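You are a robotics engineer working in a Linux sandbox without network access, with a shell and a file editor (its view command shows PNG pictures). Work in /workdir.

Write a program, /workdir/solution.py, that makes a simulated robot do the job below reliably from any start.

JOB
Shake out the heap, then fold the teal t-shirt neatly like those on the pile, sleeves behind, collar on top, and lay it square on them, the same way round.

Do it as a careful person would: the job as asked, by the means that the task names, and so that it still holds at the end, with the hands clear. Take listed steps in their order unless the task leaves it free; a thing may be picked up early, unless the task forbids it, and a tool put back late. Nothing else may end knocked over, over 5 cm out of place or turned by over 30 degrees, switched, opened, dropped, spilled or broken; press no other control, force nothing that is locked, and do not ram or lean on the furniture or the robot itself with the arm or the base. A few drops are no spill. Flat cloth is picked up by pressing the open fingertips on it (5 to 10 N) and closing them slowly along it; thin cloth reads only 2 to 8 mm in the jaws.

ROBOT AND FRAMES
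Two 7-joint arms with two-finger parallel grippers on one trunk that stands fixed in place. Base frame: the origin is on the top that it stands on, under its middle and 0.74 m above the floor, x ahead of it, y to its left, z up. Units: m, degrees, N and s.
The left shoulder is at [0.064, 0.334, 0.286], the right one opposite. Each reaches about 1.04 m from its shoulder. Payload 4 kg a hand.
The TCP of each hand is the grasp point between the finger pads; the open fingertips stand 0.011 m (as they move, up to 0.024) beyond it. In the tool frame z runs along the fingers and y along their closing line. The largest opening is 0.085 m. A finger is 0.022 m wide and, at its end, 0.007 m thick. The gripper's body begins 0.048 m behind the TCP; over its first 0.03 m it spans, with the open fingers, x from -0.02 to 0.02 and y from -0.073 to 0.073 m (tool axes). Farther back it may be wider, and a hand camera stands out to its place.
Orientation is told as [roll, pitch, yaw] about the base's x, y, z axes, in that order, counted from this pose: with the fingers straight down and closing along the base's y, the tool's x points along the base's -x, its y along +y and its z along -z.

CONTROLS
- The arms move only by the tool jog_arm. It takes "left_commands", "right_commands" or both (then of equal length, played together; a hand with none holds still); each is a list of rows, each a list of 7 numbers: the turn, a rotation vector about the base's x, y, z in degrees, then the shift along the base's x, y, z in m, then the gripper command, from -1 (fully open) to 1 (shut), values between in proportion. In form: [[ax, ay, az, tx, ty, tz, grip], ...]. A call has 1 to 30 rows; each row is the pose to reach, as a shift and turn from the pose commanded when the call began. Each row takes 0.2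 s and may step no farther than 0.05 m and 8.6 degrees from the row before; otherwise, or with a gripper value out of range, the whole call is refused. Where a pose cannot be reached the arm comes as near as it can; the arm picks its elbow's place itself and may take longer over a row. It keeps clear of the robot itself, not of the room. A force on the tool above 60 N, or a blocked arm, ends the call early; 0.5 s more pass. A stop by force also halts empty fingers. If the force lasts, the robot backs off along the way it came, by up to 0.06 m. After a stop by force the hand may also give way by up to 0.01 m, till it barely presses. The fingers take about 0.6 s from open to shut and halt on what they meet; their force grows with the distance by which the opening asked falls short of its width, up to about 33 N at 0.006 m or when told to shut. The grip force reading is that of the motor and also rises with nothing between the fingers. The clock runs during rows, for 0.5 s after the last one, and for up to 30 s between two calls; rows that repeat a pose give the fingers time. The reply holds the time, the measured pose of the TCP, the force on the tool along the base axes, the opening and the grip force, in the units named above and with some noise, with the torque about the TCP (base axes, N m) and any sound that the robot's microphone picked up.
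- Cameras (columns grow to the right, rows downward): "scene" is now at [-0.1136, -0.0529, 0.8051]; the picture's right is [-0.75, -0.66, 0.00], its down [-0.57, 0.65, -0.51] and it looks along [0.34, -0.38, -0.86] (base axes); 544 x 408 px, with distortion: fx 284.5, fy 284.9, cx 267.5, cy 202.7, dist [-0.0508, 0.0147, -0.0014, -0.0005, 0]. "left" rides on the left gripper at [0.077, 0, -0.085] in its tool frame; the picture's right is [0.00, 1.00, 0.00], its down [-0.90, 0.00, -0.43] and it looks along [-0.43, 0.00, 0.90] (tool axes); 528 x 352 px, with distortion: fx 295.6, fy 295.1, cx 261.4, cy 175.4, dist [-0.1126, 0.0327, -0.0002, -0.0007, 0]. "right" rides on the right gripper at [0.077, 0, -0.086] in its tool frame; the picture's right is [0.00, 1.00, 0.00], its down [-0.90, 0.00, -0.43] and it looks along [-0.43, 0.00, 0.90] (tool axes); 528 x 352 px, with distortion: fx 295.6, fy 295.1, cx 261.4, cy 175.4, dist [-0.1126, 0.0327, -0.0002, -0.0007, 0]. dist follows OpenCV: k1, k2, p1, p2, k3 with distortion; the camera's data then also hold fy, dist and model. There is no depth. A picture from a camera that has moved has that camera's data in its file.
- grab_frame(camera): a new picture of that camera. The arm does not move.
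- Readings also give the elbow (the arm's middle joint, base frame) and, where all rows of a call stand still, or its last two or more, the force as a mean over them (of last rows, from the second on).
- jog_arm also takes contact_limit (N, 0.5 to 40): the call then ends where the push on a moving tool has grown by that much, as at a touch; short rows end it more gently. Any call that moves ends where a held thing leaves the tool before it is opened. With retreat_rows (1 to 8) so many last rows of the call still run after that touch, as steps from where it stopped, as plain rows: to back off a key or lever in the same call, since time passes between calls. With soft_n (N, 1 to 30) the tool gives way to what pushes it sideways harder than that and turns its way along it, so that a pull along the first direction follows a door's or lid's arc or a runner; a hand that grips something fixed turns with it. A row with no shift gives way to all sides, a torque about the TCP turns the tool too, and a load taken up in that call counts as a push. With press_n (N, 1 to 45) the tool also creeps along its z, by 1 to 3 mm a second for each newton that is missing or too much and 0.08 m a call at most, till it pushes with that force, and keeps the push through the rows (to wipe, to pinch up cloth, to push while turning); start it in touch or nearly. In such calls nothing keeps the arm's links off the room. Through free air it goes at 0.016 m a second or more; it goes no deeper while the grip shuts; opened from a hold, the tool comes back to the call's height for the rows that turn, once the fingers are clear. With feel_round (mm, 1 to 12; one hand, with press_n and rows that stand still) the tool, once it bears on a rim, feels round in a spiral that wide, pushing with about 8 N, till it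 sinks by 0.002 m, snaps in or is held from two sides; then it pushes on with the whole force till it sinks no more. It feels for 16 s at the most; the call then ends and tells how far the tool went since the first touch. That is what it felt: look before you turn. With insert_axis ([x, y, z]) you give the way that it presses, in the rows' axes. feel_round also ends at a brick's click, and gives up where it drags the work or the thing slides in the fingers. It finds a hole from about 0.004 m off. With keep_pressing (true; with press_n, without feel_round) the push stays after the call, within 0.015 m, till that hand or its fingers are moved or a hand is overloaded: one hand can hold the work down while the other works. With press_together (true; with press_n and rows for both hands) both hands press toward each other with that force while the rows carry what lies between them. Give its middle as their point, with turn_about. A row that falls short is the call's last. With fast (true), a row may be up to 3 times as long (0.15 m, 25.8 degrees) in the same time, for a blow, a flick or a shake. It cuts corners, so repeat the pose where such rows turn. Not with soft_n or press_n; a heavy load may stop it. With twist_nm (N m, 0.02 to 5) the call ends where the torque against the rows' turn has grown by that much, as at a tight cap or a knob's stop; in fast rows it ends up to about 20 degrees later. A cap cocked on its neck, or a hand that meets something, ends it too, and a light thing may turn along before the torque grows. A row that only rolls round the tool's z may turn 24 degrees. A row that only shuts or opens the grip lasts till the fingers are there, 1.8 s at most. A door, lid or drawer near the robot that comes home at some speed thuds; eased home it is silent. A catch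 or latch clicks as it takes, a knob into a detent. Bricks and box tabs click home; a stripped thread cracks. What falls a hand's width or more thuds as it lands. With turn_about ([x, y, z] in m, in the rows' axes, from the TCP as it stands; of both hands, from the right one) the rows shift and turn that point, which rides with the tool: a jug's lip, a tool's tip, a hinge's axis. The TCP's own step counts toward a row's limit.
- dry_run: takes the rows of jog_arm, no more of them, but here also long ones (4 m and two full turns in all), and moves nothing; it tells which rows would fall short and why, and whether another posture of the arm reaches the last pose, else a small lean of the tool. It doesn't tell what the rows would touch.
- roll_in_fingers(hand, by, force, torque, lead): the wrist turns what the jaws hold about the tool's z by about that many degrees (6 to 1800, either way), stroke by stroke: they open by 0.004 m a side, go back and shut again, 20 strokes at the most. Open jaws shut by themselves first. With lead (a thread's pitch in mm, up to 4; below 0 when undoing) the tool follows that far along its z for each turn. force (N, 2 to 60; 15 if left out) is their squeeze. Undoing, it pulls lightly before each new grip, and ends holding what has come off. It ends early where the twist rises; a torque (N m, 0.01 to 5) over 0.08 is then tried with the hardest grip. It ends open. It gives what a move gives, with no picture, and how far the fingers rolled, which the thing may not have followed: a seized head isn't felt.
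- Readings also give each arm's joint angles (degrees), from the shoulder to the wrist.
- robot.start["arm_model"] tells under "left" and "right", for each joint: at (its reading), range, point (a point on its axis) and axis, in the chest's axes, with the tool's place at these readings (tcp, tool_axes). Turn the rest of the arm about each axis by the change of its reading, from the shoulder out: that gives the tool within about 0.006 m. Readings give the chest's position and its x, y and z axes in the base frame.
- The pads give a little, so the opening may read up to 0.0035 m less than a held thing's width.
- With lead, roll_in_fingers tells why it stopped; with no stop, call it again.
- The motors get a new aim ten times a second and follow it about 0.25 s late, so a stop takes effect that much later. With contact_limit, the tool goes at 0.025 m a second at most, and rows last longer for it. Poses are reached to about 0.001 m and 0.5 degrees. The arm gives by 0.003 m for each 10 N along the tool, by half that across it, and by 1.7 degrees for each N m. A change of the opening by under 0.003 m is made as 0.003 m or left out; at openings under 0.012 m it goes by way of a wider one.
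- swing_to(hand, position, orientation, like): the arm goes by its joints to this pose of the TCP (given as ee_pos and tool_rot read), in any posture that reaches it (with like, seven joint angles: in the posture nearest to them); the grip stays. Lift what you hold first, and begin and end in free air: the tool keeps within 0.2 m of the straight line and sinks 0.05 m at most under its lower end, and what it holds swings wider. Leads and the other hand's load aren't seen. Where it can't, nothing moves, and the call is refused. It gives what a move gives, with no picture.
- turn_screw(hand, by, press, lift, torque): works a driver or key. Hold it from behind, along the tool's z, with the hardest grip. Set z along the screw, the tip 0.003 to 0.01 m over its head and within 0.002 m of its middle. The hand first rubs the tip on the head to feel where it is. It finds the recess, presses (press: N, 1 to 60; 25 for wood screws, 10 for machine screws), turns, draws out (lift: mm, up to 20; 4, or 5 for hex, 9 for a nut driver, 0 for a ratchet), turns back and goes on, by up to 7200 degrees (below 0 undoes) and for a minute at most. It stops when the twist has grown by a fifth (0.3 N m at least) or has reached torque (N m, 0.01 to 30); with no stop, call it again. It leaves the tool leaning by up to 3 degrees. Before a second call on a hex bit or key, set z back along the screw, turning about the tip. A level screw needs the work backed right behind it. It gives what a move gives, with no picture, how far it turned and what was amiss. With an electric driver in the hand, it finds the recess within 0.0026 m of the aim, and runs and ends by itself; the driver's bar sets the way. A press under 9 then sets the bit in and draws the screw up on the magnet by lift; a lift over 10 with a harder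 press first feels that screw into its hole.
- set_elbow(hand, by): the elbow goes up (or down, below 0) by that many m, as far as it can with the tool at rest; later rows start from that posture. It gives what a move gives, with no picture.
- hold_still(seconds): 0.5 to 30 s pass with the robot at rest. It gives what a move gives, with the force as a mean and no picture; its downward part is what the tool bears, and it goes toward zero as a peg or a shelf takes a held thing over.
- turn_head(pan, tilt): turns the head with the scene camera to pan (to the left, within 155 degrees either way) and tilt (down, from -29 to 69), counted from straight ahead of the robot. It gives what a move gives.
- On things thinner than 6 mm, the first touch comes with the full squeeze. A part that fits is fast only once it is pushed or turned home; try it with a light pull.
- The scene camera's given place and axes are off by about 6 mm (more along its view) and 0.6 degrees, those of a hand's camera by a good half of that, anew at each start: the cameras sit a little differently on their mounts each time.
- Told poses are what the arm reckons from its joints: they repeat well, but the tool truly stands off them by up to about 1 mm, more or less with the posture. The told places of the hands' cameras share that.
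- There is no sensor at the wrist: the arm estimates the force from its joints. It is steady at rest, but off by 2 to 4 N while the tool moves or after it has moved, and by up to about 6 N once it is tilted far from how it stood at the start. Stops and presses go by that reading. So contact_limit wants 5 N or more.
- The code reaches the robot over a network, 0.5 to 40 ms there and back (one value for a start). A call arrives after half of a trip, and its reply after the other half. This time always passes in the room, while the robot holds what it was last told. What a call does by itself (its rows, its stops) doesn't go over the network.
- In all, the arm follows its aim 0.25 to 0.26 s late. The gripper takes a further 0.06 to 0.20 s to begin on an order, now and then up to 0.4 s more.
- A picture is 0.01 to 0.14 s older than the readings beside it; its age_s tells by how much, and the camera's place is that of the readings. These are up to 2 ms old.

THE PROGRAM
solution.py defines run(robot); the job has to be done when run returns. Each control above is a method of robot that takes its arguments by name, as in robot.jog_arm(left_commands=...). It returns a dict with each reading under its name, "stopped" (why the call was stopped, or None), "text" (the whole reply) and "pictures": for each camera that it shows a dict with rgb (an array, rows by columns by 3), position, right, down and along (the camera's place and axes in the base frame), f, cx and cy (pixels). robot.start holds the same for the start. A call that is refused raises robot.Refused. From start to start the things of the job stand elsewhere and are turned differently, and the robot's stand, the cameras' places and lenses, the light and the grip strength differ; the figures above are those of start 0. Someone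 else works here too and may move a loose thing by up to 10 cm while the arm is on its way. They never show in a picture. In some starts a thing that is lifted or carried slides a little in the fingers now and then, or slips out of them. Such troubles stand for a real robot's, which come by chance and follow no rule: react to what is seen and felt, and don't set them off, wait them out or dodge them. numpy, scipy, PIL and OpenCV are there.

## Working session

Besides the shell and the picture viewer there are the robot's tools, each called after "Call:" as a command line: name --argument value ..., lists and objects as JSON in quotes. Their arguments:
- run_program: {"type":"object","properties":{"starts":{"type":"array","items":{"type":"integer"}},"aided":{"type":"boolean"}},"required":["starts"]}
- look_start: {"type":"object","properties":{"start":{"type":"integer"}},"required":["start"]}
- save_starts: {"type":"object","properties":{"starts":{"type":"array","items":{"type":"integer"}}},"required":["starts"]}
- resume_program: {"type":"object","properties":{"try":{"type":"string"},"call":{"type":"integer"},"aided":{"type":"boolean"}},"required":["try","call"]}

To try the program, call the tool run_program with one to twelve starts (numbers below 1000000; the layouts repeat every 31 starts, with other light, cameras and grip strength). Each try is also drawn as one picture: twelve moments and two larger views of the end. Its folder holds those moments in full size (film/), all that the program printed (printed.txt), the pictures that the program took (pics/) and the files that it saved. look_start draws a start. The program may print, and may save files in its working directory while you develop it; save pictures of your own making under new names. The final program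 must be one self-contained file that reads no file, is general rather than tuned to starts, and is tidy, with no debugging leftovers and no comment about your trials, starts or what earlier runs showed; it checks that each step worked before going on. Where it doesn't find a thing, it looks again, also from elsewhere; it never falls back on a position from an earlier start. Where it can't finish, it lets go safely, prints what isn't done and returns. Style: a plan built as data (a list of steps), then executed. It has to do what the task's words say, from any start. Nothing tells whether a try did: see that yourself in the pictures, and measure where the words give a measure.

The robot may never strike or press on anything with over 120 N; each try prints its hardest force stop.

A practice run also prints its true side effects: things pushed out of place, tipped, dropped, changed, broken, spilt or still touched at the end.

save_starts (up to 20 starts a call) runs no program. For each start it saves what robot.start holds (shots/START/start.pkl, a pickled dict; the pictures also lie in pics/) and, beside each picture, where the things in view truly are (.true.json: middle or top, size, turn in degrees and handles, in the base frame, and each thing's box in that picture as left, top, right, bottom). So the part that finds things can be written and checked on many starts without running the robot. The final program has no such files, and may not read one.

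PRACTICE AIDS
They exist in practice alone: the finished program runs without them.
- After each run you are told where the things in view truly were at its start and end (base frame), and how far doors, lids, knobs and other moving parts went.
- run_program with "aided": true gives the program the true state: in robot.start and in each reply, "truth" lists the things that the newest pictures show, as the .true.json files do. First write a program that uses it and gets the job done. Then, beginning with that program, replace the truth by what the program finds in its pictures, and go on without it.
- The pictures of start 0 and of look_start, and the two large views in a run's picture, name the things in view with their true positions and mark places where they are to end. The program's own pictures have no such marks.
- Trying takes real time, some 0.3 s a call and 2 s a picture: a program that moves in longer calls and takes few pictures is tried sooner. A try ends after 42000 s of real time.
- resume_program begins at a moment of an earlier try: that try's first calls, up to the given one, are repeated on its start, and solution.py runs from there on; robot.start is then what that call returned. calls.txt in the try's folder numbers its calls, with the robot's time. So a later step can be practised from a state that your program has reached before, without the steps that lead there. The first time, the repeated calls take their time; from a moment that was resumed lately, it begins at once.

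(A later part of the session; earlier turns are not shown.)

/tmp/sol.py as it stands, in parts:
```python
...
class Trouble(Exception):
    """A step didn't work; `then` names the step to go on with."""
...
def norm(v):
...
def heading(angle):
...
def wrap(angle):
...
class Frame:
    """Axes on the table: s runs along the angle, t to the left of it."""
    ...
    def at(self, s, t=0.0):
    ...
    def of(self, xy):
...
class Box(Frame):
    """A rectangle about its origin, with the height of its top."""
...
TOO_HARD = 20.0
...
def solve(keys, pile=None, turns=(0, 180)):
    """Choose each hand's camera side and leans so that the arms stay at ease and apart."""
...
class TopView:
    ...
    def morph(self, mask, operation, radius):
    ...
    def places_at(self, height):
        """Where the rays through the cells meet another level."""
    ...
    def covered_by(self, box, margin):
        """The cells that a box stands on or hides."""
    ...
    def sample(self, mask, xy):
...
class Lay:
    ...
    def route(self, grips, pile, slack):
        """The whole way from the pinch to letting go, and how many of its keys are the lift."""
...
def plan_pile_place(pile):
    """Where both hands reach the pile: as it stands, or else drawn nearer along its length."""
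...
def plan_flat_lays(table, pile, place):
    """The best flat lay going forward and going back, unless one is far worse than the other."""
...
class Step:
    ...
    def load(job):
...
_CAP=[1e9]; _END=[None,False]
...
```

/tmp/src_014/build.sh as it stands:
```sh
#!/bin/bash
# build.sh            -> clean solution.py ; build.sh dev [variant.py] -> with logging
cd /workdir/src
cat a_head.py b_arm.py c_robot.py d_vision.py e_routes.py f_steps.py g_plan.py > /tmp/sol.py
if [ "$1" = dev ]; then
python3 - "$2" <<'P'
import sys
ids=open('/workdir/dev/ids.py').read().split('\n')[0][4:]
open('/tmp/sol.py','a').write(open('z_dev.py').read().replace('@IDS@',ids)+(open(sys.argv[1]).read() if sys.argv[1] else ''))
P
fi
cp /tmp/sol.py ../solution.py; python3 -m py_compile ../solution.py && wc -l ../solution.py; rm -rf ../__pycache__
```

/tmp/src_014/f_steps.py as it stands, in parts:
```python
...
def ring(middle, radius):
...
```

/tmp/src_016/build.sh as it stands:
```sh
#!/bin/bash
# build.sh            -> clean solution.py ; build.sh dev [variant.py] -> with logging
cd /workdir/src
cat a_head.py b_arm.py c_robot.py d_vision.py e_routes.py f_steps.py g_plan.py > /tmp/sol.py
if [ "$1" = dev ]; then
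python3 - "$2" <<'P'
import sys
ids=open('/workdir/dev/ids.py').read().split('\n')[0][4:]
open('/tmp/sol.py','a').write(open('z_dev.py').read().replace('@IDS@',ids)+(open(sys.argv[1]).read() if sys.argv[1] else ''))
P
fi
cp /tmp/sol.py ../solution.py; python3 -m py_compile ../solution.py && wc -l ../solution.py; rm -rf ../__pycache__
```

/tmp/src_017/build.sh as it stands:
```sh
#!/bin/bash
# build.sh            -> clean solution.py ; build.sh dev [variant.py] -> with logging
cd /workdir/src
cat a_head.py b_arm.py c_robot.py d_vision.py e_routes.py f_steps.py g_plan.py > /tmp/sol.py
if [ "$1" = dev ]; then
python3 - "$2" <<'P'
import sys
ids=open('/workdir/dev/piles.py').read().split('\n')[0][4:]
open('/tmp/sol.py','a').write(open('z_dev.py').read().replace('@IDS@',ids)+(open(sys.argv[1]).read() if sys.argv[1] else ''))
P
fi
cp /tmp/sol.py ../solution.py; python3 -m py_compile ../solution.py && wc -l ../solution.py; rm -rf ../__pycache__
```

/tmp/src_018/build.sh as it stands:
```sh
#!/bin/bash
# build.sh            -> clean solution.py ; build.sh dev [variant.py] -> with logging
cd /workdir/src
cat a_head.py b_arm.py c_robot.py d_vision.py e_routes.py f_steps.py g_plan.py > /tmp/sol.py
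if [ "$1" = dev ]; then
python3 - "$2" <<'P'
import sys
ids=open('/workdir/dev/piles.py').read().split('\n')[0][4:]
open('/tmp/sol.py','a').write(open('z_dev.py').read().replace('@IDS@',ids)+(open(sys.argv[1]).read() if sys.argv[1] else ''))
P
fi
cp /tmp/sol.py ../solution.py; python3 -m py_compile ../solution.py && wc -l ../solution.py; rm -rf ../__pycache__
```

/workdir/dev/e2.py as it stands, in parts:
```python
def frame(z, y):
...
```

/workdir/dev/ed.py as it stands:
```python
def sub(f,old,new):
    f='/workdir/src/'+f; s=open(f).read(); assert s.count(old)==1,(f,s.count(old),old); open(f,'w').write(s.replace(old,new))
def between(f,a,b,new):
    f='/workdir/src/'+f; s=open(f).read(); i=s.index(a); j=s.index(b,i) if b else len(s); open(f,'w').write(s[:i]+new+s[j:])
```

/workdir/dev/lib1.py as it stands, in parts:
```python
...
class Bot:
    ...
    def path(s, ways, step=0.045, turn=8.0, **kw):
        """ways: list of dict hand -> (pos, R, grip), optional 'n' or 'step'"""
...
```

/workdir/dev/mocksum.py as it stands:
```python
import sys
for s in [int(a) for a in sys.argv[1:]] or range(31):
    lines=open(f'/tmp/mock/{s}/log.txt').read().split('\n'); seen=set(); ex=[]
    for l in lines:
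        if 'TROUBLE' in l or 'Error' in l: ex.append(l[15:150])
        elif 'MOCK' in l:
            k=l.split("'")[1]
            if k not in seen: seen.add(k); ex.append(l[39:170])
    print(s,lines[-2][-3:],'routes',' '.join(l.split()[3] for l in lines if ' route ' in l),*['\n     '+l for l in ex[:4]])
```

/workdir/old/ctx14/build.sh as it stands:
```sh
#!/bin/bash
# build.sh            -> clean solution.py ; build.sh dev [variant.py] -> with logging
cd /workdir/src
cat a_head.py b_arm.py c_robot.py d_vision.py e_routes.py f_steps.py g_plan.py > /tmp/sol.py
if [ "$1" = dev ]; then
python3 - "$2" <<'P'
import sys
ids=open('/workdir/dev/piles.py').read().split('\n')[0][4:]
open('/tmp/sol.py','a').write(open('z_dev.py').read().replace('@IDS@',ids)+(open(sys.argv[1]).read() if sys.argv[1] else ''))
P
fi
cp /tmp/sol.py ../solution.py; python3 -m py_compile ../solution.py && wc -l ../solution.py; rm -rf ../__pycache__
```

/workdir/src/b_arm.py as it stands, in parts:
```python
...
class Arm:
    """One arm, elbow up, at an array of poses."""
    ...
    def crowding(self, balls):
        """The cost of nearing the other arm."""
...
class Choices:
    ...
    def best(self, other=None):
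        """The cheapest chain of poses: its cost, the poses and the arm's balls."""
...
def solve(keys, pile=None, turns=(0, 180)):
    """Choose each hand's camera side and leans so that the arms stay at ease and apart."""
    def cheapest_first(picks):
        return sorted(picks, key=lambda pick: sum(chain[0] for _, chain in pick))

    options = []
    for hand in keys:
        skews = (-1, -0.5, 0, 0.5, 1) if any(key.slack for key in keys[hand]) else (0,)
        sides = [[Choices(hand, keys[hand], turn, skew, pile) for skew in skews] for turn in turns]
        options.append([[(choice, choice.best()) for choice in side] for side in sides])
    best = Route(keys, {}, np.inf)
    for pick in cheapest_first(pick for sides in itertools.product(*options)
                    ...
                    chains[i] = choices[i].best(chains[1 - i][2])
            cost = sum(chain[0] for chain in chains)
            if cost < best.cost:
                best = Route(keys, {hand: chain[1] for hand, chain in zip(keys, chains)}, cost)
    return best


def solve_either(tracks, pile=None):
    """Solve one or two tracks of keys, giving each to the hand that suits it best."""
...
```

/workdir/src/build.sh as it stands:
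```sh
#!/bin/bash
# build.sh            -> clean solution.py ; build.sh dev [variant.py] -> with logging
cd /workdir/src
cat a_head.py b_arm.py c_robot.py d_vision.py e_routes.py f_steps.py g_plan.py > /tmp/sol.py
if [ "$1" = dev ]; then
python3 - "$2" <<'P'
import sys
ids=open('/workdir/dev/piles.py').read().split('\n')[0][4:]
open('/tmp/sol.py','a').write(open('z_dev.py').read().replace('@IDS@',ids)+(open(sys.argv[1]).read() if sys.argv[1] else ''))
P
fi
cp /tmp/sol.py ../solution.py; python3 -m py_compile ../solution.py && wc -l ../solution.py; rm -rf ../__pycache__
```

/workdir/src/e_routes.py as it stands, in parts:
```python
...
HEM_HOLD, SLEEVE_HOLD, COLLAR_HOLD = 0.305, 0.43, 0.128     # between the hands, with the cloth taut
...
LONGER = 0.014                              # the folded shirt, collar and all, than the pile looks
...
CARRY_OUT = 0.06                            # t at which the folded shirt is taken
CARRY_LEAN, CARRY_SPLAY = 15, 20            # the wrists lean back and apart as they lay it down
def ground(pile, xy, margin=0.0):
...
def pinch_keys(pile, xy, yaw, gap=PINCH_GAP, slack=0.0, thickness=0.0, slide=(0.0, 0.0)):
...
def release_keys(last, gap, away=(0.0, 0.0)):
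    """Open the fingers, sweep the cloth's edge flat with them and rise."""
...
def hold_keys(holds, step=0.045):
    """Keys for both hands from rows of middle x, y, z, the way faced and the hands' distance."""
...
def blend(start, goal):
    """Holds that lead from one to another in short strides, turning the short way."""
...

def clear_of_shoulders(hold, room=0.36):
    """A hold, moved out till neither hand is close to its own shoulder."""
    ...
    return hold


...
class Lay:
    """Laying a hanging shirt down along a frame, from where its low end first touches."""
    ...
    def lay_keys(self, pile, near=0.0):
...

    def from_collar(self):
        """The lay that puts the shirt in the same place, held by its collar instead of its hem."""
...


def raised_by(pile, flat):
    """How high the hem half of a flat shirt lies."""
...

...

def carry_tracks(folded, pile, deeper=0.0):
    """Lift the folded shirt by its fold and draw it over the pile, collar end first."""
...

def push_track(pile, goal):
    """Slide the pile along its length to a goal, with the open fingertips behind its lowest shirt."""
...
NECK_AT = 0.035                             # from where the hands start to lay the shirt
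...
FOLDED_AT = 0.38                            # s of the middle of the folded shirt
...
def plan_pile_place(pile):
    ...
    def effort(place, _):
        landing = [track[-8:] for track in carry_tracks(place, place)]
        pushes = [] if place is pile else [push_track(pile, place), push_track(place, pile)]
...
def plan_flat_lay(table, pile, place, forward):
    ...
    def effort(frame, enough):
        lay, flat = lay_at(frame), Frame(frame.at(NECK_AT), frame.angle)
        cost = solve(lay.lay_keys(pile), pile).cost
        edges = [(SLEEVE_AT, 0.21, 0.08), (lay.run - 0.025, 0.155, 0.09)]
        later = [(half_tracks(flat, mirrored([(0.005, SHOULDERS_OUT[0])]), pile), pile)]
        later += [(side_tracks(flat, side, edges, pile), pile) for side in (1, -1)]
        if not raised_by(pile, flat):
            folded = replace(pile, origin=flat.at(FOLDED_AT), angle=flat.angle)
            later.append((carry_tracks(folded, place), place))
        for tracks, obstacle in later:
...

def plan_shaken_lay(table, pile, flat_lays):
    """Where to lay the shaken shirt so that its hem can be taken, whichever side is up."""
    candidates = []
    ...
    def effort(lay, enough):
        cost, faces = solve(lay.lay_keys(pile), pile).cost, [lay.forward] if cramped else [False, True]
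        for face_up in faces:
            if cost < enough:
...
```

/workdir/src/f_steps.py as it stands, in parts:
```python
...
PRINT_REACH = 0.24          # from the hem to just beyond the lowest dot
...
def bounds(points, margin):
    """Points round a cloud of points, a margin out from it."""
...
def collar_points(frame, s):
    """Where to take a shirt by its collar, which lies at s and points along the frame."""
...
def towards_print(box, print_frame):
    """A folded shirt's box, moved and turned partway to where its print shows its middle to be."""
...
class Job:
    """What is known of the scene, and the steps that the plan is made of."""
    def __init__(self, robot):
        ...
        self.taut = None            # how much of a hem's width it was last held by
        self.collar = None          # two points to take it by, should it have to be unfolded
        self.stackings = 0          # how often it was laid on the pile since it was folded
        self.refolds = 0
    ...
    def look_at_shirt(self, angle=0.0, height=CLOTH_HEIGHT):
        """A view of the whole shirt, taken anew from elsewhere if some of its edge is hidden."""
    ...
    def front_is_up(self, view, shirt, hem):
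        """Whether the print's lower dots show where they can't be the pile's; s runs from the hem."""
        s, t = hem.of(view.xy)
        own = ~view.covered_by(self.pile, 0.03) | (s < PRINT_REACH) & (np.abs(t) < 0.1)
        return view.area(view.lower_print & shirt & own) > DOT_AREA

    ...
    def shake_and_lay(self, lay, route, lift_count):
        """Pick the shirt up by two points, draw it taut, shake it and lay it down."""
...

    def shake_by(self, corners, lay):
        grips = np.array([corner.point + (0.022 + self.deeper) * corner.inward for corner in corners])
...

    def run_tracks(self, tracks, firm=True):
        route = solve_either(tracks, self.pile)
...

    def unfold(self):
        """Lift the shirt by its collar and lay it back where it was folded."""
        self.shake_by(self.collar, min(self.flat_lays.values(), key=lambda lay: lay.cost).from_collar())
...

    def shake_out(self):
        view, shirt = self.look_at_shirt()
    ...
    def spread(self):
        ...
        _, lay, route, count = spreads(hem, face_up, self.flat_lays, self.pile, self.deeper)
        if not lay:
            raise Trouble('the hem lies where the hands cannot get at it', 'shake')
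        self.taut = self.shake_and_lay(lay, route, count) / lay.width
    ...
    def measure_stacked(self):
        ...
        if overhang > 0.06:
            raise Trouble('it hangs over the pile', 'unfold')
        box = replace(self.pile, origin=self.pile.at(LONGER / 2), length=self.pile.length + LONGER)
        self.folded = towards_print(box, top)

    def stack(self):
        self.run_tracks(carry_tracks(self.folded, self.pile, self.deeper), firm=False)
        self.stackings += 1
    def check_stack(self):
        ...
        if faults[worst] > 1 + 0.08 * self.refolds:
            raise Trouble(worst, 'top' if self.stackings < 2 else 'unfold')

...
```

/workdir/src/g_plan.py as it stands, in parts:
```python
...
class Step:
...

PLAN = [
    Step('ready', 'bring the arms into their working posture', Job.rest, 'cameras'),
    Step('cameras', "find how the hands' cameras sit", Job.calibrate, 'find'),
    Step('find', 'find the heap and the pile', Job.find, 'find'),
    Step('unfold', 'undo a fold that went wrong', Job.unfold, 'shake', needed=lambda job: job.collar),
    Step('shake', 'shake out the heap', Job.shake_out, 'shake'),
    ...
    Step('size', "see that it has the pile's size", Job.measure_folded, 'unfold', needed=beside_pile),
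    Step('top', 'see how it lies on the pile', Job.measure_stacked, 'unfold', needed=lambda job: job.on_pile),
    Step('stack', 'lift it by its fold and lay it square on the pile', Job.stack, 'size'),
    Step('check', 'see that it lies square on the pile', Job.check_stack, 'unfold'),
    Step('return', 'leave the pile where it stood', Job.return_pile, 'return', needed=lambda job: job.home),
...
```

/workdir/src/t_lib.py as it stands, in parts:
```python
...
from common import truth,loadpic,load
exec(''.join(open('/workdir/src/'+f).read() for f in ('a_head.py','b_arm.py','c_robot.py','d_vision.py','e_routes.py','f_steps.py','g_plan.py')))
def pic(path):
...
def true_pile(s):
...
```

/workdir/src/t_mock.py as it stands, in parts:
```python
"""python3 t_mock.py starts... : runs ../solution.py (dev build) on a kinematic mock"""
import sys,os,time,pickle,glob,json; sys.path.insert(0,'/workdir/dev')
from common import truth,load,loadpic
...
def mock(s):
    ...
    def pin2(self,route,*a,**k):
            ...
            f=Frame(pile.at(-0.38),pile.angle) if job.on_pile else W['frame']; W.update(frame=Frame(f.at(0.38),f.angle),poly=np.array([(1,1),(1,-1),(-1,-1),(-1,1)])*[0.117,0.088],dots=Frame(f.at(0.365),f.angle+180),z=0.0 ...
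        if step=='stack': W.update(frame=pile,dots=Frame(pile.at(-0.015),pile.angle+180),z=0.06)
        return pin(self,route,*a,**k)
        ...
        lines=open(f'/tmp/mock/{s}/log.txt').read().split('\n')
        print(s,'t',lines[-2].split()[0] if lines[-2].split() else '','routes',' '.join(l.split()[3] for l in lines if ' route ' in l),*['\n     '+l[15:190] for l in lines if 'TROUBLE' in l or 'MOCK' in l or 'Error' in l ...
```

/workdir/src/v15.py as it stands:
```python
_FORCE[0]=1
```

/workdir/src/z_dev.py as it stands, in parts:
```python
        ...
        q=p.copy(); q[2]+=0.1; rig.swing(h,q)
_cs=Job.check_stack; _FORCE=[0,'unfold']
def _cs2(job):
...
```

```bash
cd /workdir/src; cat > /tmp/e.py <<'P'
import sys; sys.path.insert(0,'/workdir/dev')
from ed import *
between('e_routes.py','def carry_tracks','def push_track','''def like(pile, frame):
    """The box of a shirt that is folded like those on the pile."""
    return Box(frame.origin, frame.angle, pile.length + LONGER, pile.width)


def folded_place(pile, flat):
    return like(pile, Frame(flat.at(FOLDED_AT), flat.angle))


def carry_tracks(folded, goal, pile, deeper=0.0):
    """Lift the folded shirt by its fold and draw it over a box, collar end first."""
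    out, inset, length = min(CARRY_OUT, folded.width / 2 - 0.018), 0.02 + deeper, folded.length
    grip, top, apart = inset - length / 2, length + pile.top + 0.055, 2 * out + 0.006
    first, last = length / 2 + 0.008, inset + 0.009 - length / 2
    holds = [np.array([*folded.at(grip + share * length), z, folded.angle, apart])
             for share, z in ((0.05, ground(pile, folded.origin) + 0.45 * length), (0.3, top))]
    across = blend(holds[-1], [*goal.at(first), top - 0.012, goal.angle, apart])
    holds += [clear_of_shoulders(hold) for hold in across[:-1]] + across[-1:]
    for s, z in ((first - 0.018, length - 0.01), (0.002, 0.64 * length), (last + 0.03, 0.08), (last, 0.042)):
        holds.append([*goal.at(s), goal.top + z, holds[-1][3], apart])
    tracks, back = [], -heading(goal.angle)
    for track, side in zip(hold_keys(holds, 0.03).values(), (1, -1)):
        keys = pinch_keys(pile, folded.at(grip, side * out), folded.angle + 90, 0.055, thickness=0.012)
        for key, splay in zip(track[-5:], (1, 1, 1, 0.5, 0)):
            key.lean = CARRY_LEAN * back + splay * CARRY_SPLAY * side * heading(goal.angle + 90)
            key.stiff = 0.022
        tracks.append(keys + track + release_keys(track[-1], 0.03, 0.035 * back))
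    return tracks


''')
sub('e_routes.py',"carry_tracks(place, place)]","carry_tracks(like(pile, place), place, place)]")
sub('e_routes.py',"""            folded = replace(pile, origin=flat.at(FOLDED_AT), angle=flat.angle)
            later.append((carry_tracks(folded, place), place))""","""            later.append((carry_tracks(folded_place(pile, flat), place, place), place))""")
sub('e_routes.py','''def plan_shaken_lay(table, pile, flat_lays):
    """Where to lay the shaken shirt so that its hem can be taken, whichever side is up."""''','''def plan_shaken_lay(table, pile, flat_lays, front_near=True):
    """Where to lay the shaken shirt so that its hem can be taken, whichever side is up.

    If room is short, it only has to do for the given way round that the shirt hangs.
    """''')
sub('e_routes.py',"""        cost, faces = solve(lay.lay_keys(pile), pile).cost, [lay.forward] if cramped else [False, True]
        for face_up in faces:""","""        cost = solve(lay.lay_keys(pile), pile).cost
        faces = [lay.forward == front_near] if cramped else [False, True]
        for face_up in faces:""")
sub('f_steps.py',"""        s, t = hem.of(view.xy)
        own = ~view.covered_by(self.pile, 0.03) | (s < PRINT_REACH) & (np.abs(t) < 0.1)
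""","""        (s, t), known = hem.of(view.xy), self.pile_view
        piles = known.sample(known.morph(known.lower_print, cv2.MORPH_DILATE, 0.014), view.places_at(known.height))
        own = ~view.covered_by(self.pile, 0.03) | (s < PRINT_REACH) & (np.abs(t) < 0.1) & ~piles
""")
sub('f_steps.py',"""        box = replace(self.pile, origin=self.pile.at(LONGER / 2), length=self.pile.length + LONGER)
        self.folded = towards_print(box, top)
""","""        self.folded = towards_print(like(self.pile, Frame(self.pile.at(LONGER / 2), self.pile.angle)), top)
""")
sub('f_steps.py',"carry_tracks(self.folded, self.pile, self.deeper)","carry_tracks(self.folded, self.pile, self.pile, self.deeper)")
sub('f_steps.py','''    def unfold(self):
''','''    def unstack(self):
        place = folded_place(self.pile, self.flat)
        self.run_tracks(carry_tracks(like(self.pile, self.pile), place, self.pile, self.deeper), firm=False)
        self.around, self.on_pile = ring(place.origin, 0.18), False
        self.collar = collar_points(place, place.length / 2)

    def unfold(self):
''')
sub('f_steps.py',"raise Trouble('it hangs over the pile', 'unfold')","raise Trouble('it hangs over the pile', 'find')")
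sub('f_steps.py',"'top' if self.stackings < 2 else 'unfold')","'top' if self.stackings < 2 else 'unstack')")
sub('g_plan.py',"""    Step('unfold', 'undo""","""    Step('unstack', 'take a badly folded shirt off the pile', Job.unstack, 'find', needed=carried_there),
    Step('unfold', 'undo""")
sub('g_plan.py',"""

PLAN = [""","""

def carried_there(job):
    return job.collar and job.on_pile and not raised_by(job.pile, job.flat)


PLAN = [""")
sub('g_plan.py',"Job.measure_stacked, 'unfold'","Job.measure_stacked, 'unstack'")
sub('g_plan.py',"Job.check_stack, 'unfold'","Job.check_stack, 'unstack'")
sub('z_dev.py',"_FORCE=[0,'unfold']","_FORCE=[0,'unstack']")
sub('t_mock.py',"        if step=='stack':","        if step=='unstack': f=job.flat; W.update(frame=Frame(f.at(0.38),f.angle),dots=Frame(f.at(0.365),f.angle+180),z=0.02)\n        if step=='stack':")
sub('t_mock.py',"for l in lines if 'TROUBLE' in l or 'MOCK' in l or 'Error' in l])","for l in lines if 'TROUBLE' in l or 'MOCK s' in l or 'Error' in l][:3])")
P
python3 /tmp/e.py; grep -n "self.laid" f_steps.py; cat t_plan.py; cat t_lib.py
```

```text
44:        self.laid = None            # the frame along which it was last laid, from the hem
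166:            self.align(np.vstack([self.middles(np.arange(0.04, 0.11, 0.015))] + [self.laid.origin] * 2))
172:        s, t = self.laid.of(self.outline)
174:                       heading(self.laid.angle - 110 * side)) for side in (1, -1)]
178:        s, t = self.laid.of(self.outline)
259:        self.laid, self.collar, self.on_pile = None, None, False
268:        self.laid = lay.frame
345:        if self.laid:
351:        view, shirt = self.look_at_shirt(self.laid.angle)
360:        self.flat, self.laid = lay.frame, Frame(lay.frame.at(lay.run), lay.frame.angle + 180)
368:            self.laid = Frame(self.laid.origin, way + 180)
372:            lower = [self.laid.origin] * 3 if self.on_pile else self.middles(BODY)
from t_lib import *
T=pickle.load(open('/workdir/dev/tables.pkl','rb'))
def world(s):
    th,lo,hi=T[s]; f=Frame(np.zeros(2),np.degrees(th))
    return Box(f.at(*((lo+hi)/2)),f.angle,*(hi-lo)),replace(true_pile(s),length=0.222,width=0.186)
def show(l): return '-' if not l else '%s %4.0f %s%s %5.1f'%(l.frame.origin.round(2),wrap(l.frame.angle),'F' if l.forward else 'B','p' if l.on_pile else ' ',l.cost)
def one(s):
    t=time.process_time(); table,pile=world(s); place=plan_pile_place(pile)
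    land=lambda p:solve_either([k[-8:] for k in carry_tracks(p,p)],p).cost
    fl={f:plan_flat_lay(table,pile,place,f) for f in (True,False)}; sh=plan_shaken_lay(table,pile,fl)
    push=[] if place is pile else [solve_either([push_track(a,b)]) for a,b in ((pile,place),(place,pile))]
    return '%2d d %.2f land %3.0f>%3.0f %s | %s | %s | sh %s | %.0fs'%(s,norm(place.origin-pile.origin),land(pile),land(place),[(list(r.keys)[0][0],round(r.cost)) for r in push],show(fl[True]),show(fl[False]),show(sh),time.process_time()-t)
if __name__=='__main__':
    from multiprocessing import Pool
    for l in Pool(2).imap(one,[int(a) for a in sys.argv[1:]] or (5,7,8,9,10,12,13,17,20,22,23,24,25,27,1,2,3,4,6,11,16,18,21,26,0,15,19,28,29,30,14)): print(l,flush=True)
import sys,time,pickle,glob,json; sys.path.insert(0,'/workdir/dev')
from common import truth,loadpic,load
exec(''.join(open('/workdir/src/'+f).read() for f in ('a_head.py','b_arm.py','c_robot.py','d_vision.py','e_routes.py','f_steps.py','g_plan.py')))
def pic(path):
    return Picture(loadpic(path),BODY_BALLS[:,:3],BODY_BALLS[:,3],'scene' not in path)
def true_pile(s):
    p=[t for t in truth(s%31) if 'folded' in t['name'] and t['centre'][2]>0.02][0]
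    return Box(np.array(p['centre'][:2]),p['yaw']+90,0.229,0.189,0.042)
def draw(v,*masks):
    im=v.rgb[...,::-1].astype(np.uint8).copy()
    for m,c in zip(masks,[(0,0,255),(255,0,0),(0,255,255),(255,0,255),(255,255,255)]):
        im[m&~v.morph(m,cv2.MORPH_ERODE,0.001)]=c
    return np.ascontiguousarray(im[::-1,::-1])
from mont import mont
```

```bash
cd /workdir/src; cat > t_plan.py <<'P'
from t_lib import *
T=pickle.load(open('/workdir/dev/tables.pkl','rb'))
def world(s):
    th,lo,hi=T[s]; f=Frame(np.zeros(2),np.degrees(th))
    return Box(f.at(*((lo+hi)/2)),f.angle,*(hi-lo)),replace(true_pile(s),length=0.222,width=0.186)
def show(l): return '-' if not l else '%s %4.0f %s %5.1f'%(l.frame.origin.round(2),wrap(l.frame.angle),'F' if l.forward else 'B',l.cost)
def one(s):
    t=time.process_time(); table,pile=world(s); place=plan_pile_place(pile)
    fl=plan_flat_lays(table,pile,place)
    return '%2d d %.2f | %s | %s | sh %s | other %s | %.0fs'%(s,norm(place.origin-pile.origin),show(fl.get(True)),show(fl.get(False)),show(plan_shaken_lay(table,pile,fl)),show(plan_shaken_lay(table,pile,fl,False)),time.process_time()-t)
if __name__=='__main__':
    from multiprocessing import Pool
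    for l in Pool(2).imap(one,[int(a) for a in sys.argv[1:]] or (5,7,8,9,10,12,13,17,20,22,23,24,25,27,1,2,3,4,6,11,16,18,21,26,0,15,19,28,29,30,14)): print(l,flush=True)
P
export OMP_NUM_THREADS=1 OPENBLAS_NUM_THREADS=1; timeout 550 python3 t_plan.py 1 2 3 4 6 11 16 18 21 26
```

```text
 1 d 0.00 | [0.18 0.08]  -47 F  17.6 | - | sh [0.21 0.08]  -47 F   8.0 | other [0.25 0.12]  -67 F  12.6 | 13s
 2 d 0.00 | [0.21 0.04]  -48 F  22.6 | - | sh [ 0.18 -0.28]   32 F  11.5 | other [0.25 0.08]  -78 B  17.7 | 20s
 3 d 0.00 | [0.11 0.09]  -36 F  19.8 | - | sh [ 0.15 -0.23]   44 F  11.6 | other [ 0.15 -0.23]   44 F  15.3 | 14s
 4 d 0.00 | [0.2  0.03]  -38 F  22.1 | - | sh [0.2 0. ]  -38 F   9.9 | other [ 0.19 -0.27]   62 B  14.9 | 16s
 6 d 0.00 | [0.21 0.11]  -43 F  18.3 | - | sh [0.2  0.07]  -36 F   6.2 | other [ 0.21 -0.22]   54 F  11.0 | 15s
11 d 0.00 | [0.14 0.04]  -45 F  20.3 | - | sh [0.14 0.01]  -35 F  10.6 | other [0.38 0.08] -115 B  15.0 | 12s
16 d 0.00 | [0.2  0.09]  -49 F  20.6 | - | sh [0.16 0.04]  -32 F   7.4 | other [0.22 0.06]  -52 F  15.5 | 15s
18 d 0.00 | [0.19 0.08]  -44 F  23.2 | - | sh [0.19 0.05]  -37 F   7.6 | other [0.22 0.08]  -57 F  15.5 | 14s
21 d 0.00 | [0.18 0.03]  -34 F  20.8 | - | sh [ 0.19 -0.  ]  -34 F   9.3 | other [ 0.2  -0.27]   66 B  14.7 | 19s
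26 d 0.00 | [0.14 0.05]  -37 F  18.3 | - | sh [0.13 0.01]  -27 F   8.5 | other [ 0.16 -0.26]   43 F  14.2 | 17s
```

```bash
cd /workdir/src; cat > /tmp/e.py <<'P'
import sys; sys.path.insert(0,'/workdir/dev')
from ed import *
sub('f_steps.py',"""        if not lay:
            raise Trouble('the hem lies""","""        if not lay or route.cost > 3 * TOO_HARD:
            front_near = self.shaken_lay.forward == face_up
            self.shaken_lay = plan_shaken_lay(self.table, self.pile, self.flat_lays, front_near)
            raise Trouble('the hem lies""")
sub('f_steps.py',"""        self.collar = None
        self.around = bounds(view.xy[self.shirt_in""","""        if self.collar:
            self.laid, self.collar, self.on_pile = None, None, False
        self.around = bounds(view.xy[self.shirt_in""")
P
python3 /tmp/e.py; ./build.sh dev v15.py; export OMP_NUM_THREADS=1 OPENBLAS_NUM_THREADS=1; nohup python3 t_mock.py 5 13 15 7 8 10 14 19 20 11 28 0 29 30 22 23 24 25 27 9 12 17 3 26 > /tmp/mock.out 2>&1 &
sleep 560; cat /tmp/mock.out
```

```text
1970 ../solution.py
```

```bash
cd /workdir; sleep 400; python3 dev/mocksum.py 5 13 15 7 8 10 14 19 20 11 28 0 29 30 22 23 24 25 27 9 12 17 3 26 | grep -v forced | cut -c1-150; pgrep -f t_mock
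```

```text
5 END routes 0.0 2.5 3.1 3.6 2.4 6.4 17.3 34.0 40.2 1.2 3.1 3.6 2.3 6.4 17.3 
     [0.0, 0.0, 148.9], 12, 23, 'unstack', 'span 0.67 bend 62 twist 48 rad 0.59 body 0.036 own 0.562 low 0.335') 
     [0.1, 14.0, 0.6], 25, 30, 'unfold', 'span 0.25 bend 28 twist -98 rad 0.25 body 0.038 own 0.143 low 0.052')
13 END routes 0.0 4.6 3.3 3.9 2.1 7.3 16.5 31.3 40.4 2.5 3.3 3.4 1.9 7.3 16.5 
     [0.0, 0.0, 167.2], 12, 23, 'unstack', 'span 0.65 bend 57 twist 65 rad 0.57 body 0.037 own 0.552 low 0.335') 
     OUBLE the shirt has been moved -> find l w0.0850 g0 z0.170 F[0.0, 0.0, 0.0] r w0.0850 g0 z0.169 F[0.0, 0.0, 0.0]
15 END routes 0.3 18.3 6.1 0.9 0.5 14.1 25.1 224.8 
     OUBLE the cloth lies where the hands cannot get at it -> None l w0.0350 g0 z0.221 F[0.0, 0.0, 0.0] r w0.0850 g0 z0.395 F[0.0, 0.0, 0.0] 
     OUBLE I can't see the shirt -> find l w0.0350 g0 z0.270 F[0.0, 0.0, 0.0] r w0.0850 g0 z0.455 F[0.0, 0.0, 0.0] 
     OUBLE I can't see the shirt -> find l w0.0350 g0 z0.270 F[0.0, 0.0, 0.0] r w0.0850 g0 z0.455 F[0.0, 0.0, 0.0]
7 END routes 0.0 2.1 4.4 7.1 3.1 10.4 14.3 16.2 134.9 7.1 4.4 7.1 3.1 10.4 14.3 
     OUBLE the cloth lies where the hands cannot get at it -> None l w0.0300 g0 z0.181 F[0.0, 0.0, 0.0] r w0.0300 g0 z0.180 F[0.0, 0.0, 0.0]
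8 END routes 0.0 1.3 4.4 6.4 3.1 10.2 13.6 16.0 153.5 5.6 4.4 6.4 3.1 10.2 13.6 
     OUBLE the cloth lies where the hands cannot get at it -> None l w0.0300 g0 z0.182 F[0.0, 0.0, 0.0] r w0.0300 g0 z0.180 F[0.0, 0.0, 0.0]
10 END routes 0.0 1.3 6.0 11.4 3.6 10.5 13.8 15.5 144.4 5.6 6.2 11.4 3.6 10.5 13.9 
     OUBLE the cloth lies where the hands cannot get at it -> None l w0.0300 g0 z0.182 F[0.0, 0.0, 0.0] r w0.0300 g0 z0.180 F[0.0, 0.0, 0.0]
14 END routes 0.0 8.6 4.1 1.6 1.7 10.0 10.0 9.9 147.6 9.3 4.1 1.6 1.7 10.0 10.0 
     OUBLE the cloth lies where the hands cannot get at it -> None l w0.0300 g0 z0.181 F[0.0, 0.0, 0.0] r w0.0300 g0 z0.181 F[0.0, 0.0, 0.0]
19 END routes 1.2 1.8 6.3 0.6 0.4 16.0 22.7 16.8 34.6 2.0 6.3 0.6 0.4 16.0 22.7 
     [16.5, 0.0, 0.0], 27, 28, 'unfold', 'span 0.73 bend 76 twist 96 rad 0.71 body 0.018 own 0.637 low 0.192')
20 END routes 0.0 2.5 4.5 13.6 3.9 10.8 13.2 13.8 99.5 7.4 4.5 13.6 3.9 10.8 13.2 
     OUBLE the cloth lies where the hands cannot get at it -> None l w0.0300 g0 z0.180 F[0.0, 0.0, 0.0] r w0.0300 g0 z0.180 F[0.0, 0.0, 0.0]
11 END routes 0.0 9.3 4.8 0.6 8.5 11.6 13.1 26.8 8.9 4.8 0.6 8.5 11.6 13.1 
     [4.7, 0.1, 0.0], 4, 5, 'right side', 'span 0.48 bend 26 twist 48 rad 0.48 body 0.010 own 0.394 low 0.058') 
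     [0.3, 20.7, 0.4], 24, 28, 'unfold', 'span 0.40 bend 43 twist -32 rad 0.39 body 0.003 own 0.246 low 0.101')
28 END routes 0.0 13.0 6.3 0.6 0.4 15.5 23.8 21.4 31.8 3.6 6.3 0.6 0.4 15.5 23.8 
     [15.0, 0.0, 0.0], 27, 28, 'unfold', 'span 0.73 bend 75 twist 93 rad 0.71 body 0.018 own 0.636 low 0.192')
0 END routes 0.0 10.7 6.2 1.6 1.2 27.5 41.6 26.7 26.1 3.7 6.2 1.6 1.2 27.5 41.3 
     [13.8, 0.0, 0.1], 0, 1, 'half', 'span 0.73 bend 84 twist 107 rad 0.71 body 0.017 own 0.615 low 0.178') 
     [13.5, 0.0, 0.0], 11, 25, 'stack', 'span 0.73 bend 49 twist -1 rad 0.69 body 0.022 own 0.688 low 0.331') 
     [9.7, 0.0, 0.0], 27, 28, 'unfold', 'span 0.72 bend 72 twist 87 rad 0.70 body 0.020 own 0.631 low 0.192')
29 END routes 0.5 4.1 6.9 0.6 0.4 22.5 57.3 210.2 
     [7.0, 0.0, 0.1], 0, 1, 'half', 'span 0.72 bend 77 twist 117 rad 0.70 body 0.019 own 0.619 low 0.178') 
     [32.4, 0.0, 0.0], 12, 25, 'stack', 'span 0.74 bend 55 twist 25 rad 0.71 body 0.018 own 0.705 low 0.316') 
     OUBLE the cloth lies where the hands cannot get at it -> None l w0.0350 g0 z0.270 F[0.0, 0.0, 0.0] r w0.0850 g0 z0.395 F[0.0, 0.0, 0.0]
30 END routes 0.0 7.8 8.1 1.3 0.6 9.1 12.0 10.4 11.4 1.2 8.1 1.3 0.6 9.1 12.0 
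22 END routes 0.0 2.2 5.2 6.6 3.9 12.0 13.5 13.1 11.2 2.8 6.6 12.2 4.4 10.4 13.7 
     OUBLE the shirt has been moved -> find l w0.0850 g0 z0.170 F[0.0, 0.0, 0.0] r w0.0850 g0 z0.170 F[0.0, 0.0, 0.0] 
     [14.8, 0.1, 0.0], 2, 29, 'spread', 'span 0.51 bend 109 twist -8 rad 0.13 body 0.043 own 0.144 low 0.501')
23 END routes 0.0 1.4 4.1 5.6 3.3 9.3 14.9 15.4 101.1 5.7 4.1 5.6 3.3 9.3 14.9 
     OUBLE the cloth lies where the hands cannot get at it -> None l w0.0300 g0 z0.181 F[0.0, 0.0, 0.0] r w0.0300 g0 z0.180 F[0.0, 0.0, 0.0]
24 END routes 0.0 7.6 8.6 1.0 1.5 11.5 12.5 12.5 73.1 3.9 3.8 7.7 3.2 8.3 14.6 
     [18.2, 0.7, 0.0], 23, 28, 'unfold', 'span 0.28 bend 23 twist 167 rad 0.27 body 0.011 own 0.142 low 0.052') 
     [0.0, 0.0, 6.6], 1, 5, 'left side', 'span 0.53 bend 50 twist -71 rad 0.52 body 0.037 own 0.415 low 0.163')
25 END routes 0.0 1.2 5.4 11.0 3.4 9.8 13.7 16.4 132.3 5.3 5.4 11.0 3.4 9.8 13.7 
     OUBLE the cloth lies where the hands cannot get at it -> None l w0.0300 g0 z0.182 F[0.0, 0.0, 0.0] r w0.0300 g0 z0.179 F[0.0, 0.0, 0.0]
27 END routes 0.0 2.4 4.0 2.8 1.3 9.8 14.6 16.8 68.5 4.9 6.6 0.4 0.7 14.1 14.5 
     OUBLE the shirt has been moved -> find l w0.0850 g0 z0.170 F[0.0, 0.0, 0.0] r w0.0850 g0 z0.169 F[0.0, 0.0, 0.0]
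9 END routes 0.0 2.0 4.6 7.6 3.5 10.6 12.9 12.8 189.7 2.9 4.6 7.6 3.5 10.6 12.9 
     OUBLE the cloth lies where the hands cannot get at it -> None l w0.0300 g0 z0.181 F[0.0, 0.0, 0.0] r w0.0300 g0 z0.181 F[0.0, 0.0, 0.0]
12 END routes 0.0 2.3 3.9 8.3 3.4 8.8 14.0 16.2 47.2 1.0 3.8 8.2 3.4 8.8 14.0 
     OUBLE the shirt has been moved -> find l w0.0850 g0 z0.170 F[0.0, 0.0, 0.0] r w0.0850 g0 z0.169 F[0.0, 0.0, 0.0]
17 END routes 0.0 1.5 5.0 13.8 3.1 9.6 15.9 20.4 9.1 1.2 5.0 10.2 3.1 9.6 15.8 
     [0.0, 0.0, 4.3], 0, 1, 'left side', 'span 0.63 bend 82 twist -53 rad 0.61 body 0.032 own 0.444 low 0.198') 
     OUBLE the shirt has been moved -> find l w0.0850 g0 z0.170 F[0.0, 0.0, 0.0] r w0.0850 g0 z0.170 F[0.0, 0.0, 0.0]
3 END routes 0.0 9.5 6.2 0.2 0.4 14.7 11.4 58.1 2.2 6.2 0.2 0.4 14.7 11.4 
     [0.7, 36.4, 0.6], 24, 28, 'unfold', 'span 0.33 bend 23 twist -21 rad 0.32 body -0.005 own 0.225 low 0.091')
26 END routes 0.0 8.4 5.1 0.6 1.8 10.6 11.6 29.4 4.2 5.1 0.6 1.8 10.6 11.6 
     [0.0, 7.0, 0.4], 26, 30, 'unfold', 'span 0.29 bend 15 twist -21 rad 0.27 body 0.009 own 0.177 low 0.115')
```

```bash
cd /workdir/src; cat > /tmp/e.py <<'P'
import sys; sys.path.insert(0,'/workdir/dev')
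from ed import *
between('e_routes.py','    def from_collar','def raised_by','''    def from_collar(self, shift):
        """The lay that puts the shirt so much farther on, held by its collar instead of its hem."""
        frame = Frame(self.frame.at(self.run + shift), self.frame.angle + 180)
        return Lay(frame, not self.forward, self.drop - 0.01, self.run - 0.03, COLLAR_HOLD, np.inf, self.low, 40 * shift)


''')
sub('b_arm.py',"""            cost = sum(chain[0] for chain in chains)
            if cost < best.cost:
""","""            cost = sum(chain[0] for chain in chains)
            if len(pick) == 2 and cost < best.cost:     # they mustn't meet between two keys either
                one, other = (Arm(hand, (chain[1][1:] + chain[1][:-1]) / 2) for hand, chain in zip(keys, chains))
                cost += np.maximum(one.crowding(other.balls) - TOO_HARD / 2, 0).sum()
            if cost < best.cost:
""")
sub('e_routes.py','room=0.36','room=0.335')
P
python3 /tmp/e.py; cat > t_plan.py <<'P'
from t_lib import *
T=pickle.load(open('/workdir/dev/tables.pkl','rb'))
def world(s):
    th,lo,hi=T[s]; f=Frame(np.zeros(2),np.degrees(th))
    return Box(f.at(*((lo+hi)/2)),f.angle,*(hi-lo)),replace(true_pile(s),length=0.222,width=0.186)
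def show(l): return '-' if not l else '%s %4.0f %s %3.0f'%(l.frame.origin.round(2),wrap(l.frame.angle),'F' if l.forward else 'B',l.cost)
def one(s):
    t=time.process_time(); table,pile=world(s); place=plan_pile_place(pile)
    fl=plan_flat_lays(table,pile,place); best=min(fl.values(),key=lambda l:l.cost); flat=Frame(best.frame.at(NECK_AT),best.frame.angle); fp=folded_place(pile,flat)
    def unf(box):
        g=np.array([c.point+0.022*c.inward for c in collar_points(box,box.length/2)])
        return [round(min(l.from_collar(sh).route(o,place,60)[0].cost for o in (g,g[::-1]))) for l in fl.values() for sh in (0,0.06,0.12)]
    c=lambda a,b:round(solve_either(carry_tracks(a,b,place),place).cost)
    return '%2d d %.2f | %s | %s | carry %d relay %d unstack %d | direct %s table %s'%(s,norm(place.origin-pile.origin),show(fl.get(True)),show(fl.get(False)),c(fp,place),c(like(pile,place),place),c(like(pile,place),fp),unf(place),unf(fp))
if __name__=='__main__':
    from multiprocessing import Pool
    for l in Pool(2).imap(one,[int(a) for a in sys.argv[1:]] or (5,7,8,9,10,12,13,17,20,22,23,24,25,27,1,2,3,4,6,11,16,18,21,26,0,15,19,28,29,30,14)): print(l,flush=True)
P
export OMP_NUM_THREADS=1 OPENBLAS_NUM_THREADS=1; timeout 570 python3 t_plan.py 5 13 7 9 20 24 14 0 15 19 28 29 30 3
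```

```text
 5 d 0.00 | [ 0.12 -0.04]   20 F  19 | [0.6  0.24] -140 B  19 | carry 12 relay 16 unstack 13 | direct [79, 24, 23, 21, 19, 19] table [74, 19, 18, 16, 14, 13]
13 d 0.00 | [ 0.13 -0.05]   21 F  18 | [0.61 0.26] -139 B  19 | carry 17 relay 15 unstack 54 | direct [46, 23, 23, 22, 19, 17] table [42, 19, 17, 17, 16, 14]
 7 d 0.00 | [0.07 0.  ]   16 F  21 | [0.63 0.18] -164 B  22 | carry 14 relay 9 unstack 17 | direct [143, 29, 27, 19, 18, 18] table [130, 21, 14, 7, 7, 8]
 9 d 0.00 | [ 0.06 -0.02]   15 F  24 | [0.55 0.34] -135 B  25 | carry 13 relay 13 unstack 13 | direct [203, 36, 24, 40, 22, 20] table [194, 26, 14, 31, 15, 15]
20 d 0.00 | [0.06 0.02]    9 F  24 | [0.64 0.21] -161 B  24 | carry 14 relay 8 unstack 14 | direct [105, 27, 24, 18, 17, 18] table [99, 23, 20, 14, 13, 15]
24 d 0.00 | [ 0.1  -0.02]   16 F  19 | [0.7  0.19] -164 B  20 | carry 15 relay 9 unstack 16 | direct [86, 25, 24, 22, 19, 18] table [73, 16, 13, 10, 8, 7]
14 d 0.00 | [0.15 0.15]  -41 F  15 | [ 0.59 -0.18]  139 B  29 | carry 11 relay 8 unstack 11 | direct [19, 18, 16, 17, 15, 16] table [17, 17, 15, 15, 14, 15]
 0 d 0.00 | [0.16 0.06]  -42 F  93 | [ 0.54 -0.33]  128 B  31 | carry 30 relay 21 unstack 27 | direct [455, 405, 404, 411, 403, 428] table [19, 17, 16, 26, 16, 15]
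15 d 0.00 | [0.17 0.04]  -33 F  88 | [ 0.65 -0.17]  167 B  26 | carry 22 relay 43 unstack 268 | direct [371, 367, 341, 332, 332, 334] table [25, 21, 19, 13, 13, 14]
19 d 0.00 | [0.12 0.02]  -19 F  99 | [ 0.6 -0.3]  141 B  26 | carry 23 relay 19 unstack 17 | direct [326, 274, 270, 289, 275, 307] table [58, 20, 19, 33, 15, 13]
28 d 0.00 | [0.14 0.11]  -32 F  65 | [ 0.6 -0.3]  138 B  26 | carry 24 relay 22 unstack 21 | direct [410, 375, 373, 421, 372, 373] table [22, 18, 17, 33, 16, 14]
29 d 0.00 | [0.14 0.09]  -43 F 112 | [ 0.58 -0.34]  137 B  38 | carry 37 relay 280 unstack 278 | direct [509, 475, 472, 425, 411, 404] table [22, 17, 15, 67, 16, 14]
30 d 0.00 | [0.14 0.09]  -24 F  51 | [0.6  0.17] -144 B  20 | carry 12 relay 10 unstack 10 | direct [101, 53, 32, 20, 19, 18] table [49, 22, 23, 16, 13, 14]
 3 d 0.00 | [0.11 0.09]  -36 F  20 | - | carry 12 relay 11 unstack 13 | direct [57, 25, 15] table [58, 26, 16]
```

```bash
cd /workdir/src; cat > /tmp/e.py <<'P'
import sys; sys.path.insert(0,'/workdir/dev')
from ed import *
sub('e_routes.py',"""        return Lay(frame, not self.forward, self.drop - 0.01, self.run - 0.03, COLLAR_HOLD, np.inf, self.low, 40 * shift)
""","""        return Lay(frame, not self.forward, self.drop - 0.01, self.run - 0.03, COLLAR_HOLD, np.inf,
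                   self.low, self.cost + 150 * shift)
""")
between('f_steps.py','    def shake_by','    def run_tracks','''    def shake_by(self, corners, *lays):
        grips = np.array([corner.point + (0.022 + self.deeper) * corner.inward for corner in corners])
        options = [(lay, *lay.route(order, self.pile, 60)) for lay in lays for order in (grips, grips[::-1])]
        self.shake_and_lay(*min(options, key=lambda option: option[0].cost + option[1].cost))

''')
between('f_steps.py','    def unstack','    def shake_out','''    def unstack(self):
        place = folded_place(self.pile, self.flat)
        self.run_tracks(carry_tracks(like(self.pile, self.pile), place, self.pile, self.deeper), firm=False)
        self.around, self.on_pile = ring(place.origin, 0.18), False
        self.look_at_shirt(place.angle)
        self.collar = collar_points(place, place.of(self.outline)[0].max() - 0.008)

    def unfold(self):
        """Lift the shirt by its collar and lay it out at full length."""
        lays = [lay.from_collar(shift) for lay in self.flat_lays.values() for shift in (0, 0.06, 0.12)]
        self.shake_by(self.collar, *lays)
        self.refolds += 1

''')
P
python3 /tmp/e.py; cat > v16.py <<'P'
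def variant(s):
    if s in (8,19,16): _FORCE[0]=1
    _CAP[0]=800
P
./build.sh dev v15.py; export OMP_NUM_THREADS=1 OPENBLAS_NUM_THREADS=1; timeout 570 python3 t_mock.py 5 13 8 19 29 0 3 22 | grep -v forced | cut -c1-170
```

```text
1975 ../solution.py
Giving up, as I can't see the shirt. Not done: find the heap and the pile; shake out the heap; lay the shirt out face down; see that it lies flat; fold one side and its s
5 t 666.1 routes 0.0 2.5 3.1 3.6 2.4 6.4 17.3 55.4 16.6 0.9 6.7 0.6 1.2 10.3 15.1 
      MOCK strain l,r,crowd ([0.3, 15.5, 1.0], 0, 1, 'unstack', 'span 0.50 bend 48 twist -171 rad 0.44 body 0.043 own 0.307 low 0.237') 
      MOCK strain l,r,crowd ([0.3, 15.5, 1.0], 0, 1, 'unstack', 'span 0.50 bend 48 twist -171 rad 0.44 body 0.043 own 0.307 low 0.237')
13 t 668.2 routes 0.0 4.6 3.3 3.9 2.1 7.3 16.5 54.5 17.1 1.8 7.4 0.8 1.2 12.1 14.5 
      MOCK strain l,r,crowd ([0.1, 15.2, 0.9], 0, 1, 'unstack', 'span 0.48 bend 46 twist -170 rad 0.43 body 0.043 own 0.288 low 0.237') 
      MOCK strain l,r,crowd ([0.1, 15.2, 0.9], 0, 1, 'unstack', 'span 0.48 bend 46 twist -170 rad 0.43 body 0.043 own 0.288 low 0.237')
8 t 670.1 routes 0.0 1.3 4.4 6.4 3.1 10.2 13.6 16.0 16.3 1.6 7.0 0.6 0.6 17.2 13.9 
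      MOCK strain l,r,crowd ([10.1, 0.0, 0.0], 1, 8, 'unfold', 'span 0.49 bend 87 twist 164 rad 0.21 body 0.045 own 0.176 low 0.454') 
      MOCK strain l,r,crowd ([10.7, 0.0, 0.0], 1, 8, 'unfold', 'span 0.49 bend 86 twist 164 rad 0.22 body 0.045 own 0.180 low 0.454')
19 t 703.9 routes 1.2 1.8 6.3 0.6 0.4 16.0 22.8 17.1 14.9 1.0 6.3 0.6 0.4 16.0 22.8 
29 t 375.2 routes 0.5 4.1 6.9 0.6 0.4 22.5 35.1 259.1 
      MOCK strain l,r,crowd ([7.0, 0.0, 0.1], 0, 1, 'half', 'span 0.72 bend 77 twist 117 rad 0.70 body 0.019 own 0.619 low 0.178') 
      MOCK strain l,r,crowd ([7.0, 0.0, 0.1], 0, 1, 'half', 'span 0.72 bend 77 twist 117 rad 0.70 body 0.019 own 0.619 low 0.178') 
      MOCK strain l,r,crowd ([9.2, 0.0, 0.1], 12, 24, 'stack', 'span 0.72 bend 47 twist -4 rad 0.68 body 0.023 own 0.683 low 0.330')
0 t 661.9 routes 0.0 10.7 6.2 1.6 1.2 27.5 29.2 26.6 15.9 2.7 6.2 1.6 1.2 27.5 29.2 
      MOCK strain l,r,crowd ([13.8, 0.0, 0.1], 0, 1, 'half', 'span 0.73 bend 84 twist 107 rad 0.71 body 0.017 own 0.615 low 0.178') 
      MOCK strain l,r,crowd ([13.8, 0.0, 0.1], 0, 1, 'half', 'span 0.73 bend 84 twist 107 rad 0.71 body 0.017 own 0.615 low 0.178') 
      MOCK strain l,r,crowd ([10.1, 0.0, 0.1], 0, 5, 'half', 'span 0.72 bend 81 twist 107 rad 0.71 body 0.017 own 0.615 low 0.161')
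3 t 637.8 routes 0.0 9.5 6.2 0.2 0.4 14.7 11.4 14.9 2.2 6.2 0.2 0.4 14.7 11.4 
22 t 664.9 routes 0.0 2.2 5.2 6.6 3.9 12.0 13.5 13.1 11.0 1.1 7.5 0.4 0.7 16.6 13.8 
```

```bash
cd /workdir/src; ./build.sh dev v16.py; df -h /workdir | tail -1
```

```text
1977 ../solution.py
/dev/vda        252G  6.9G   75G   9% /
```

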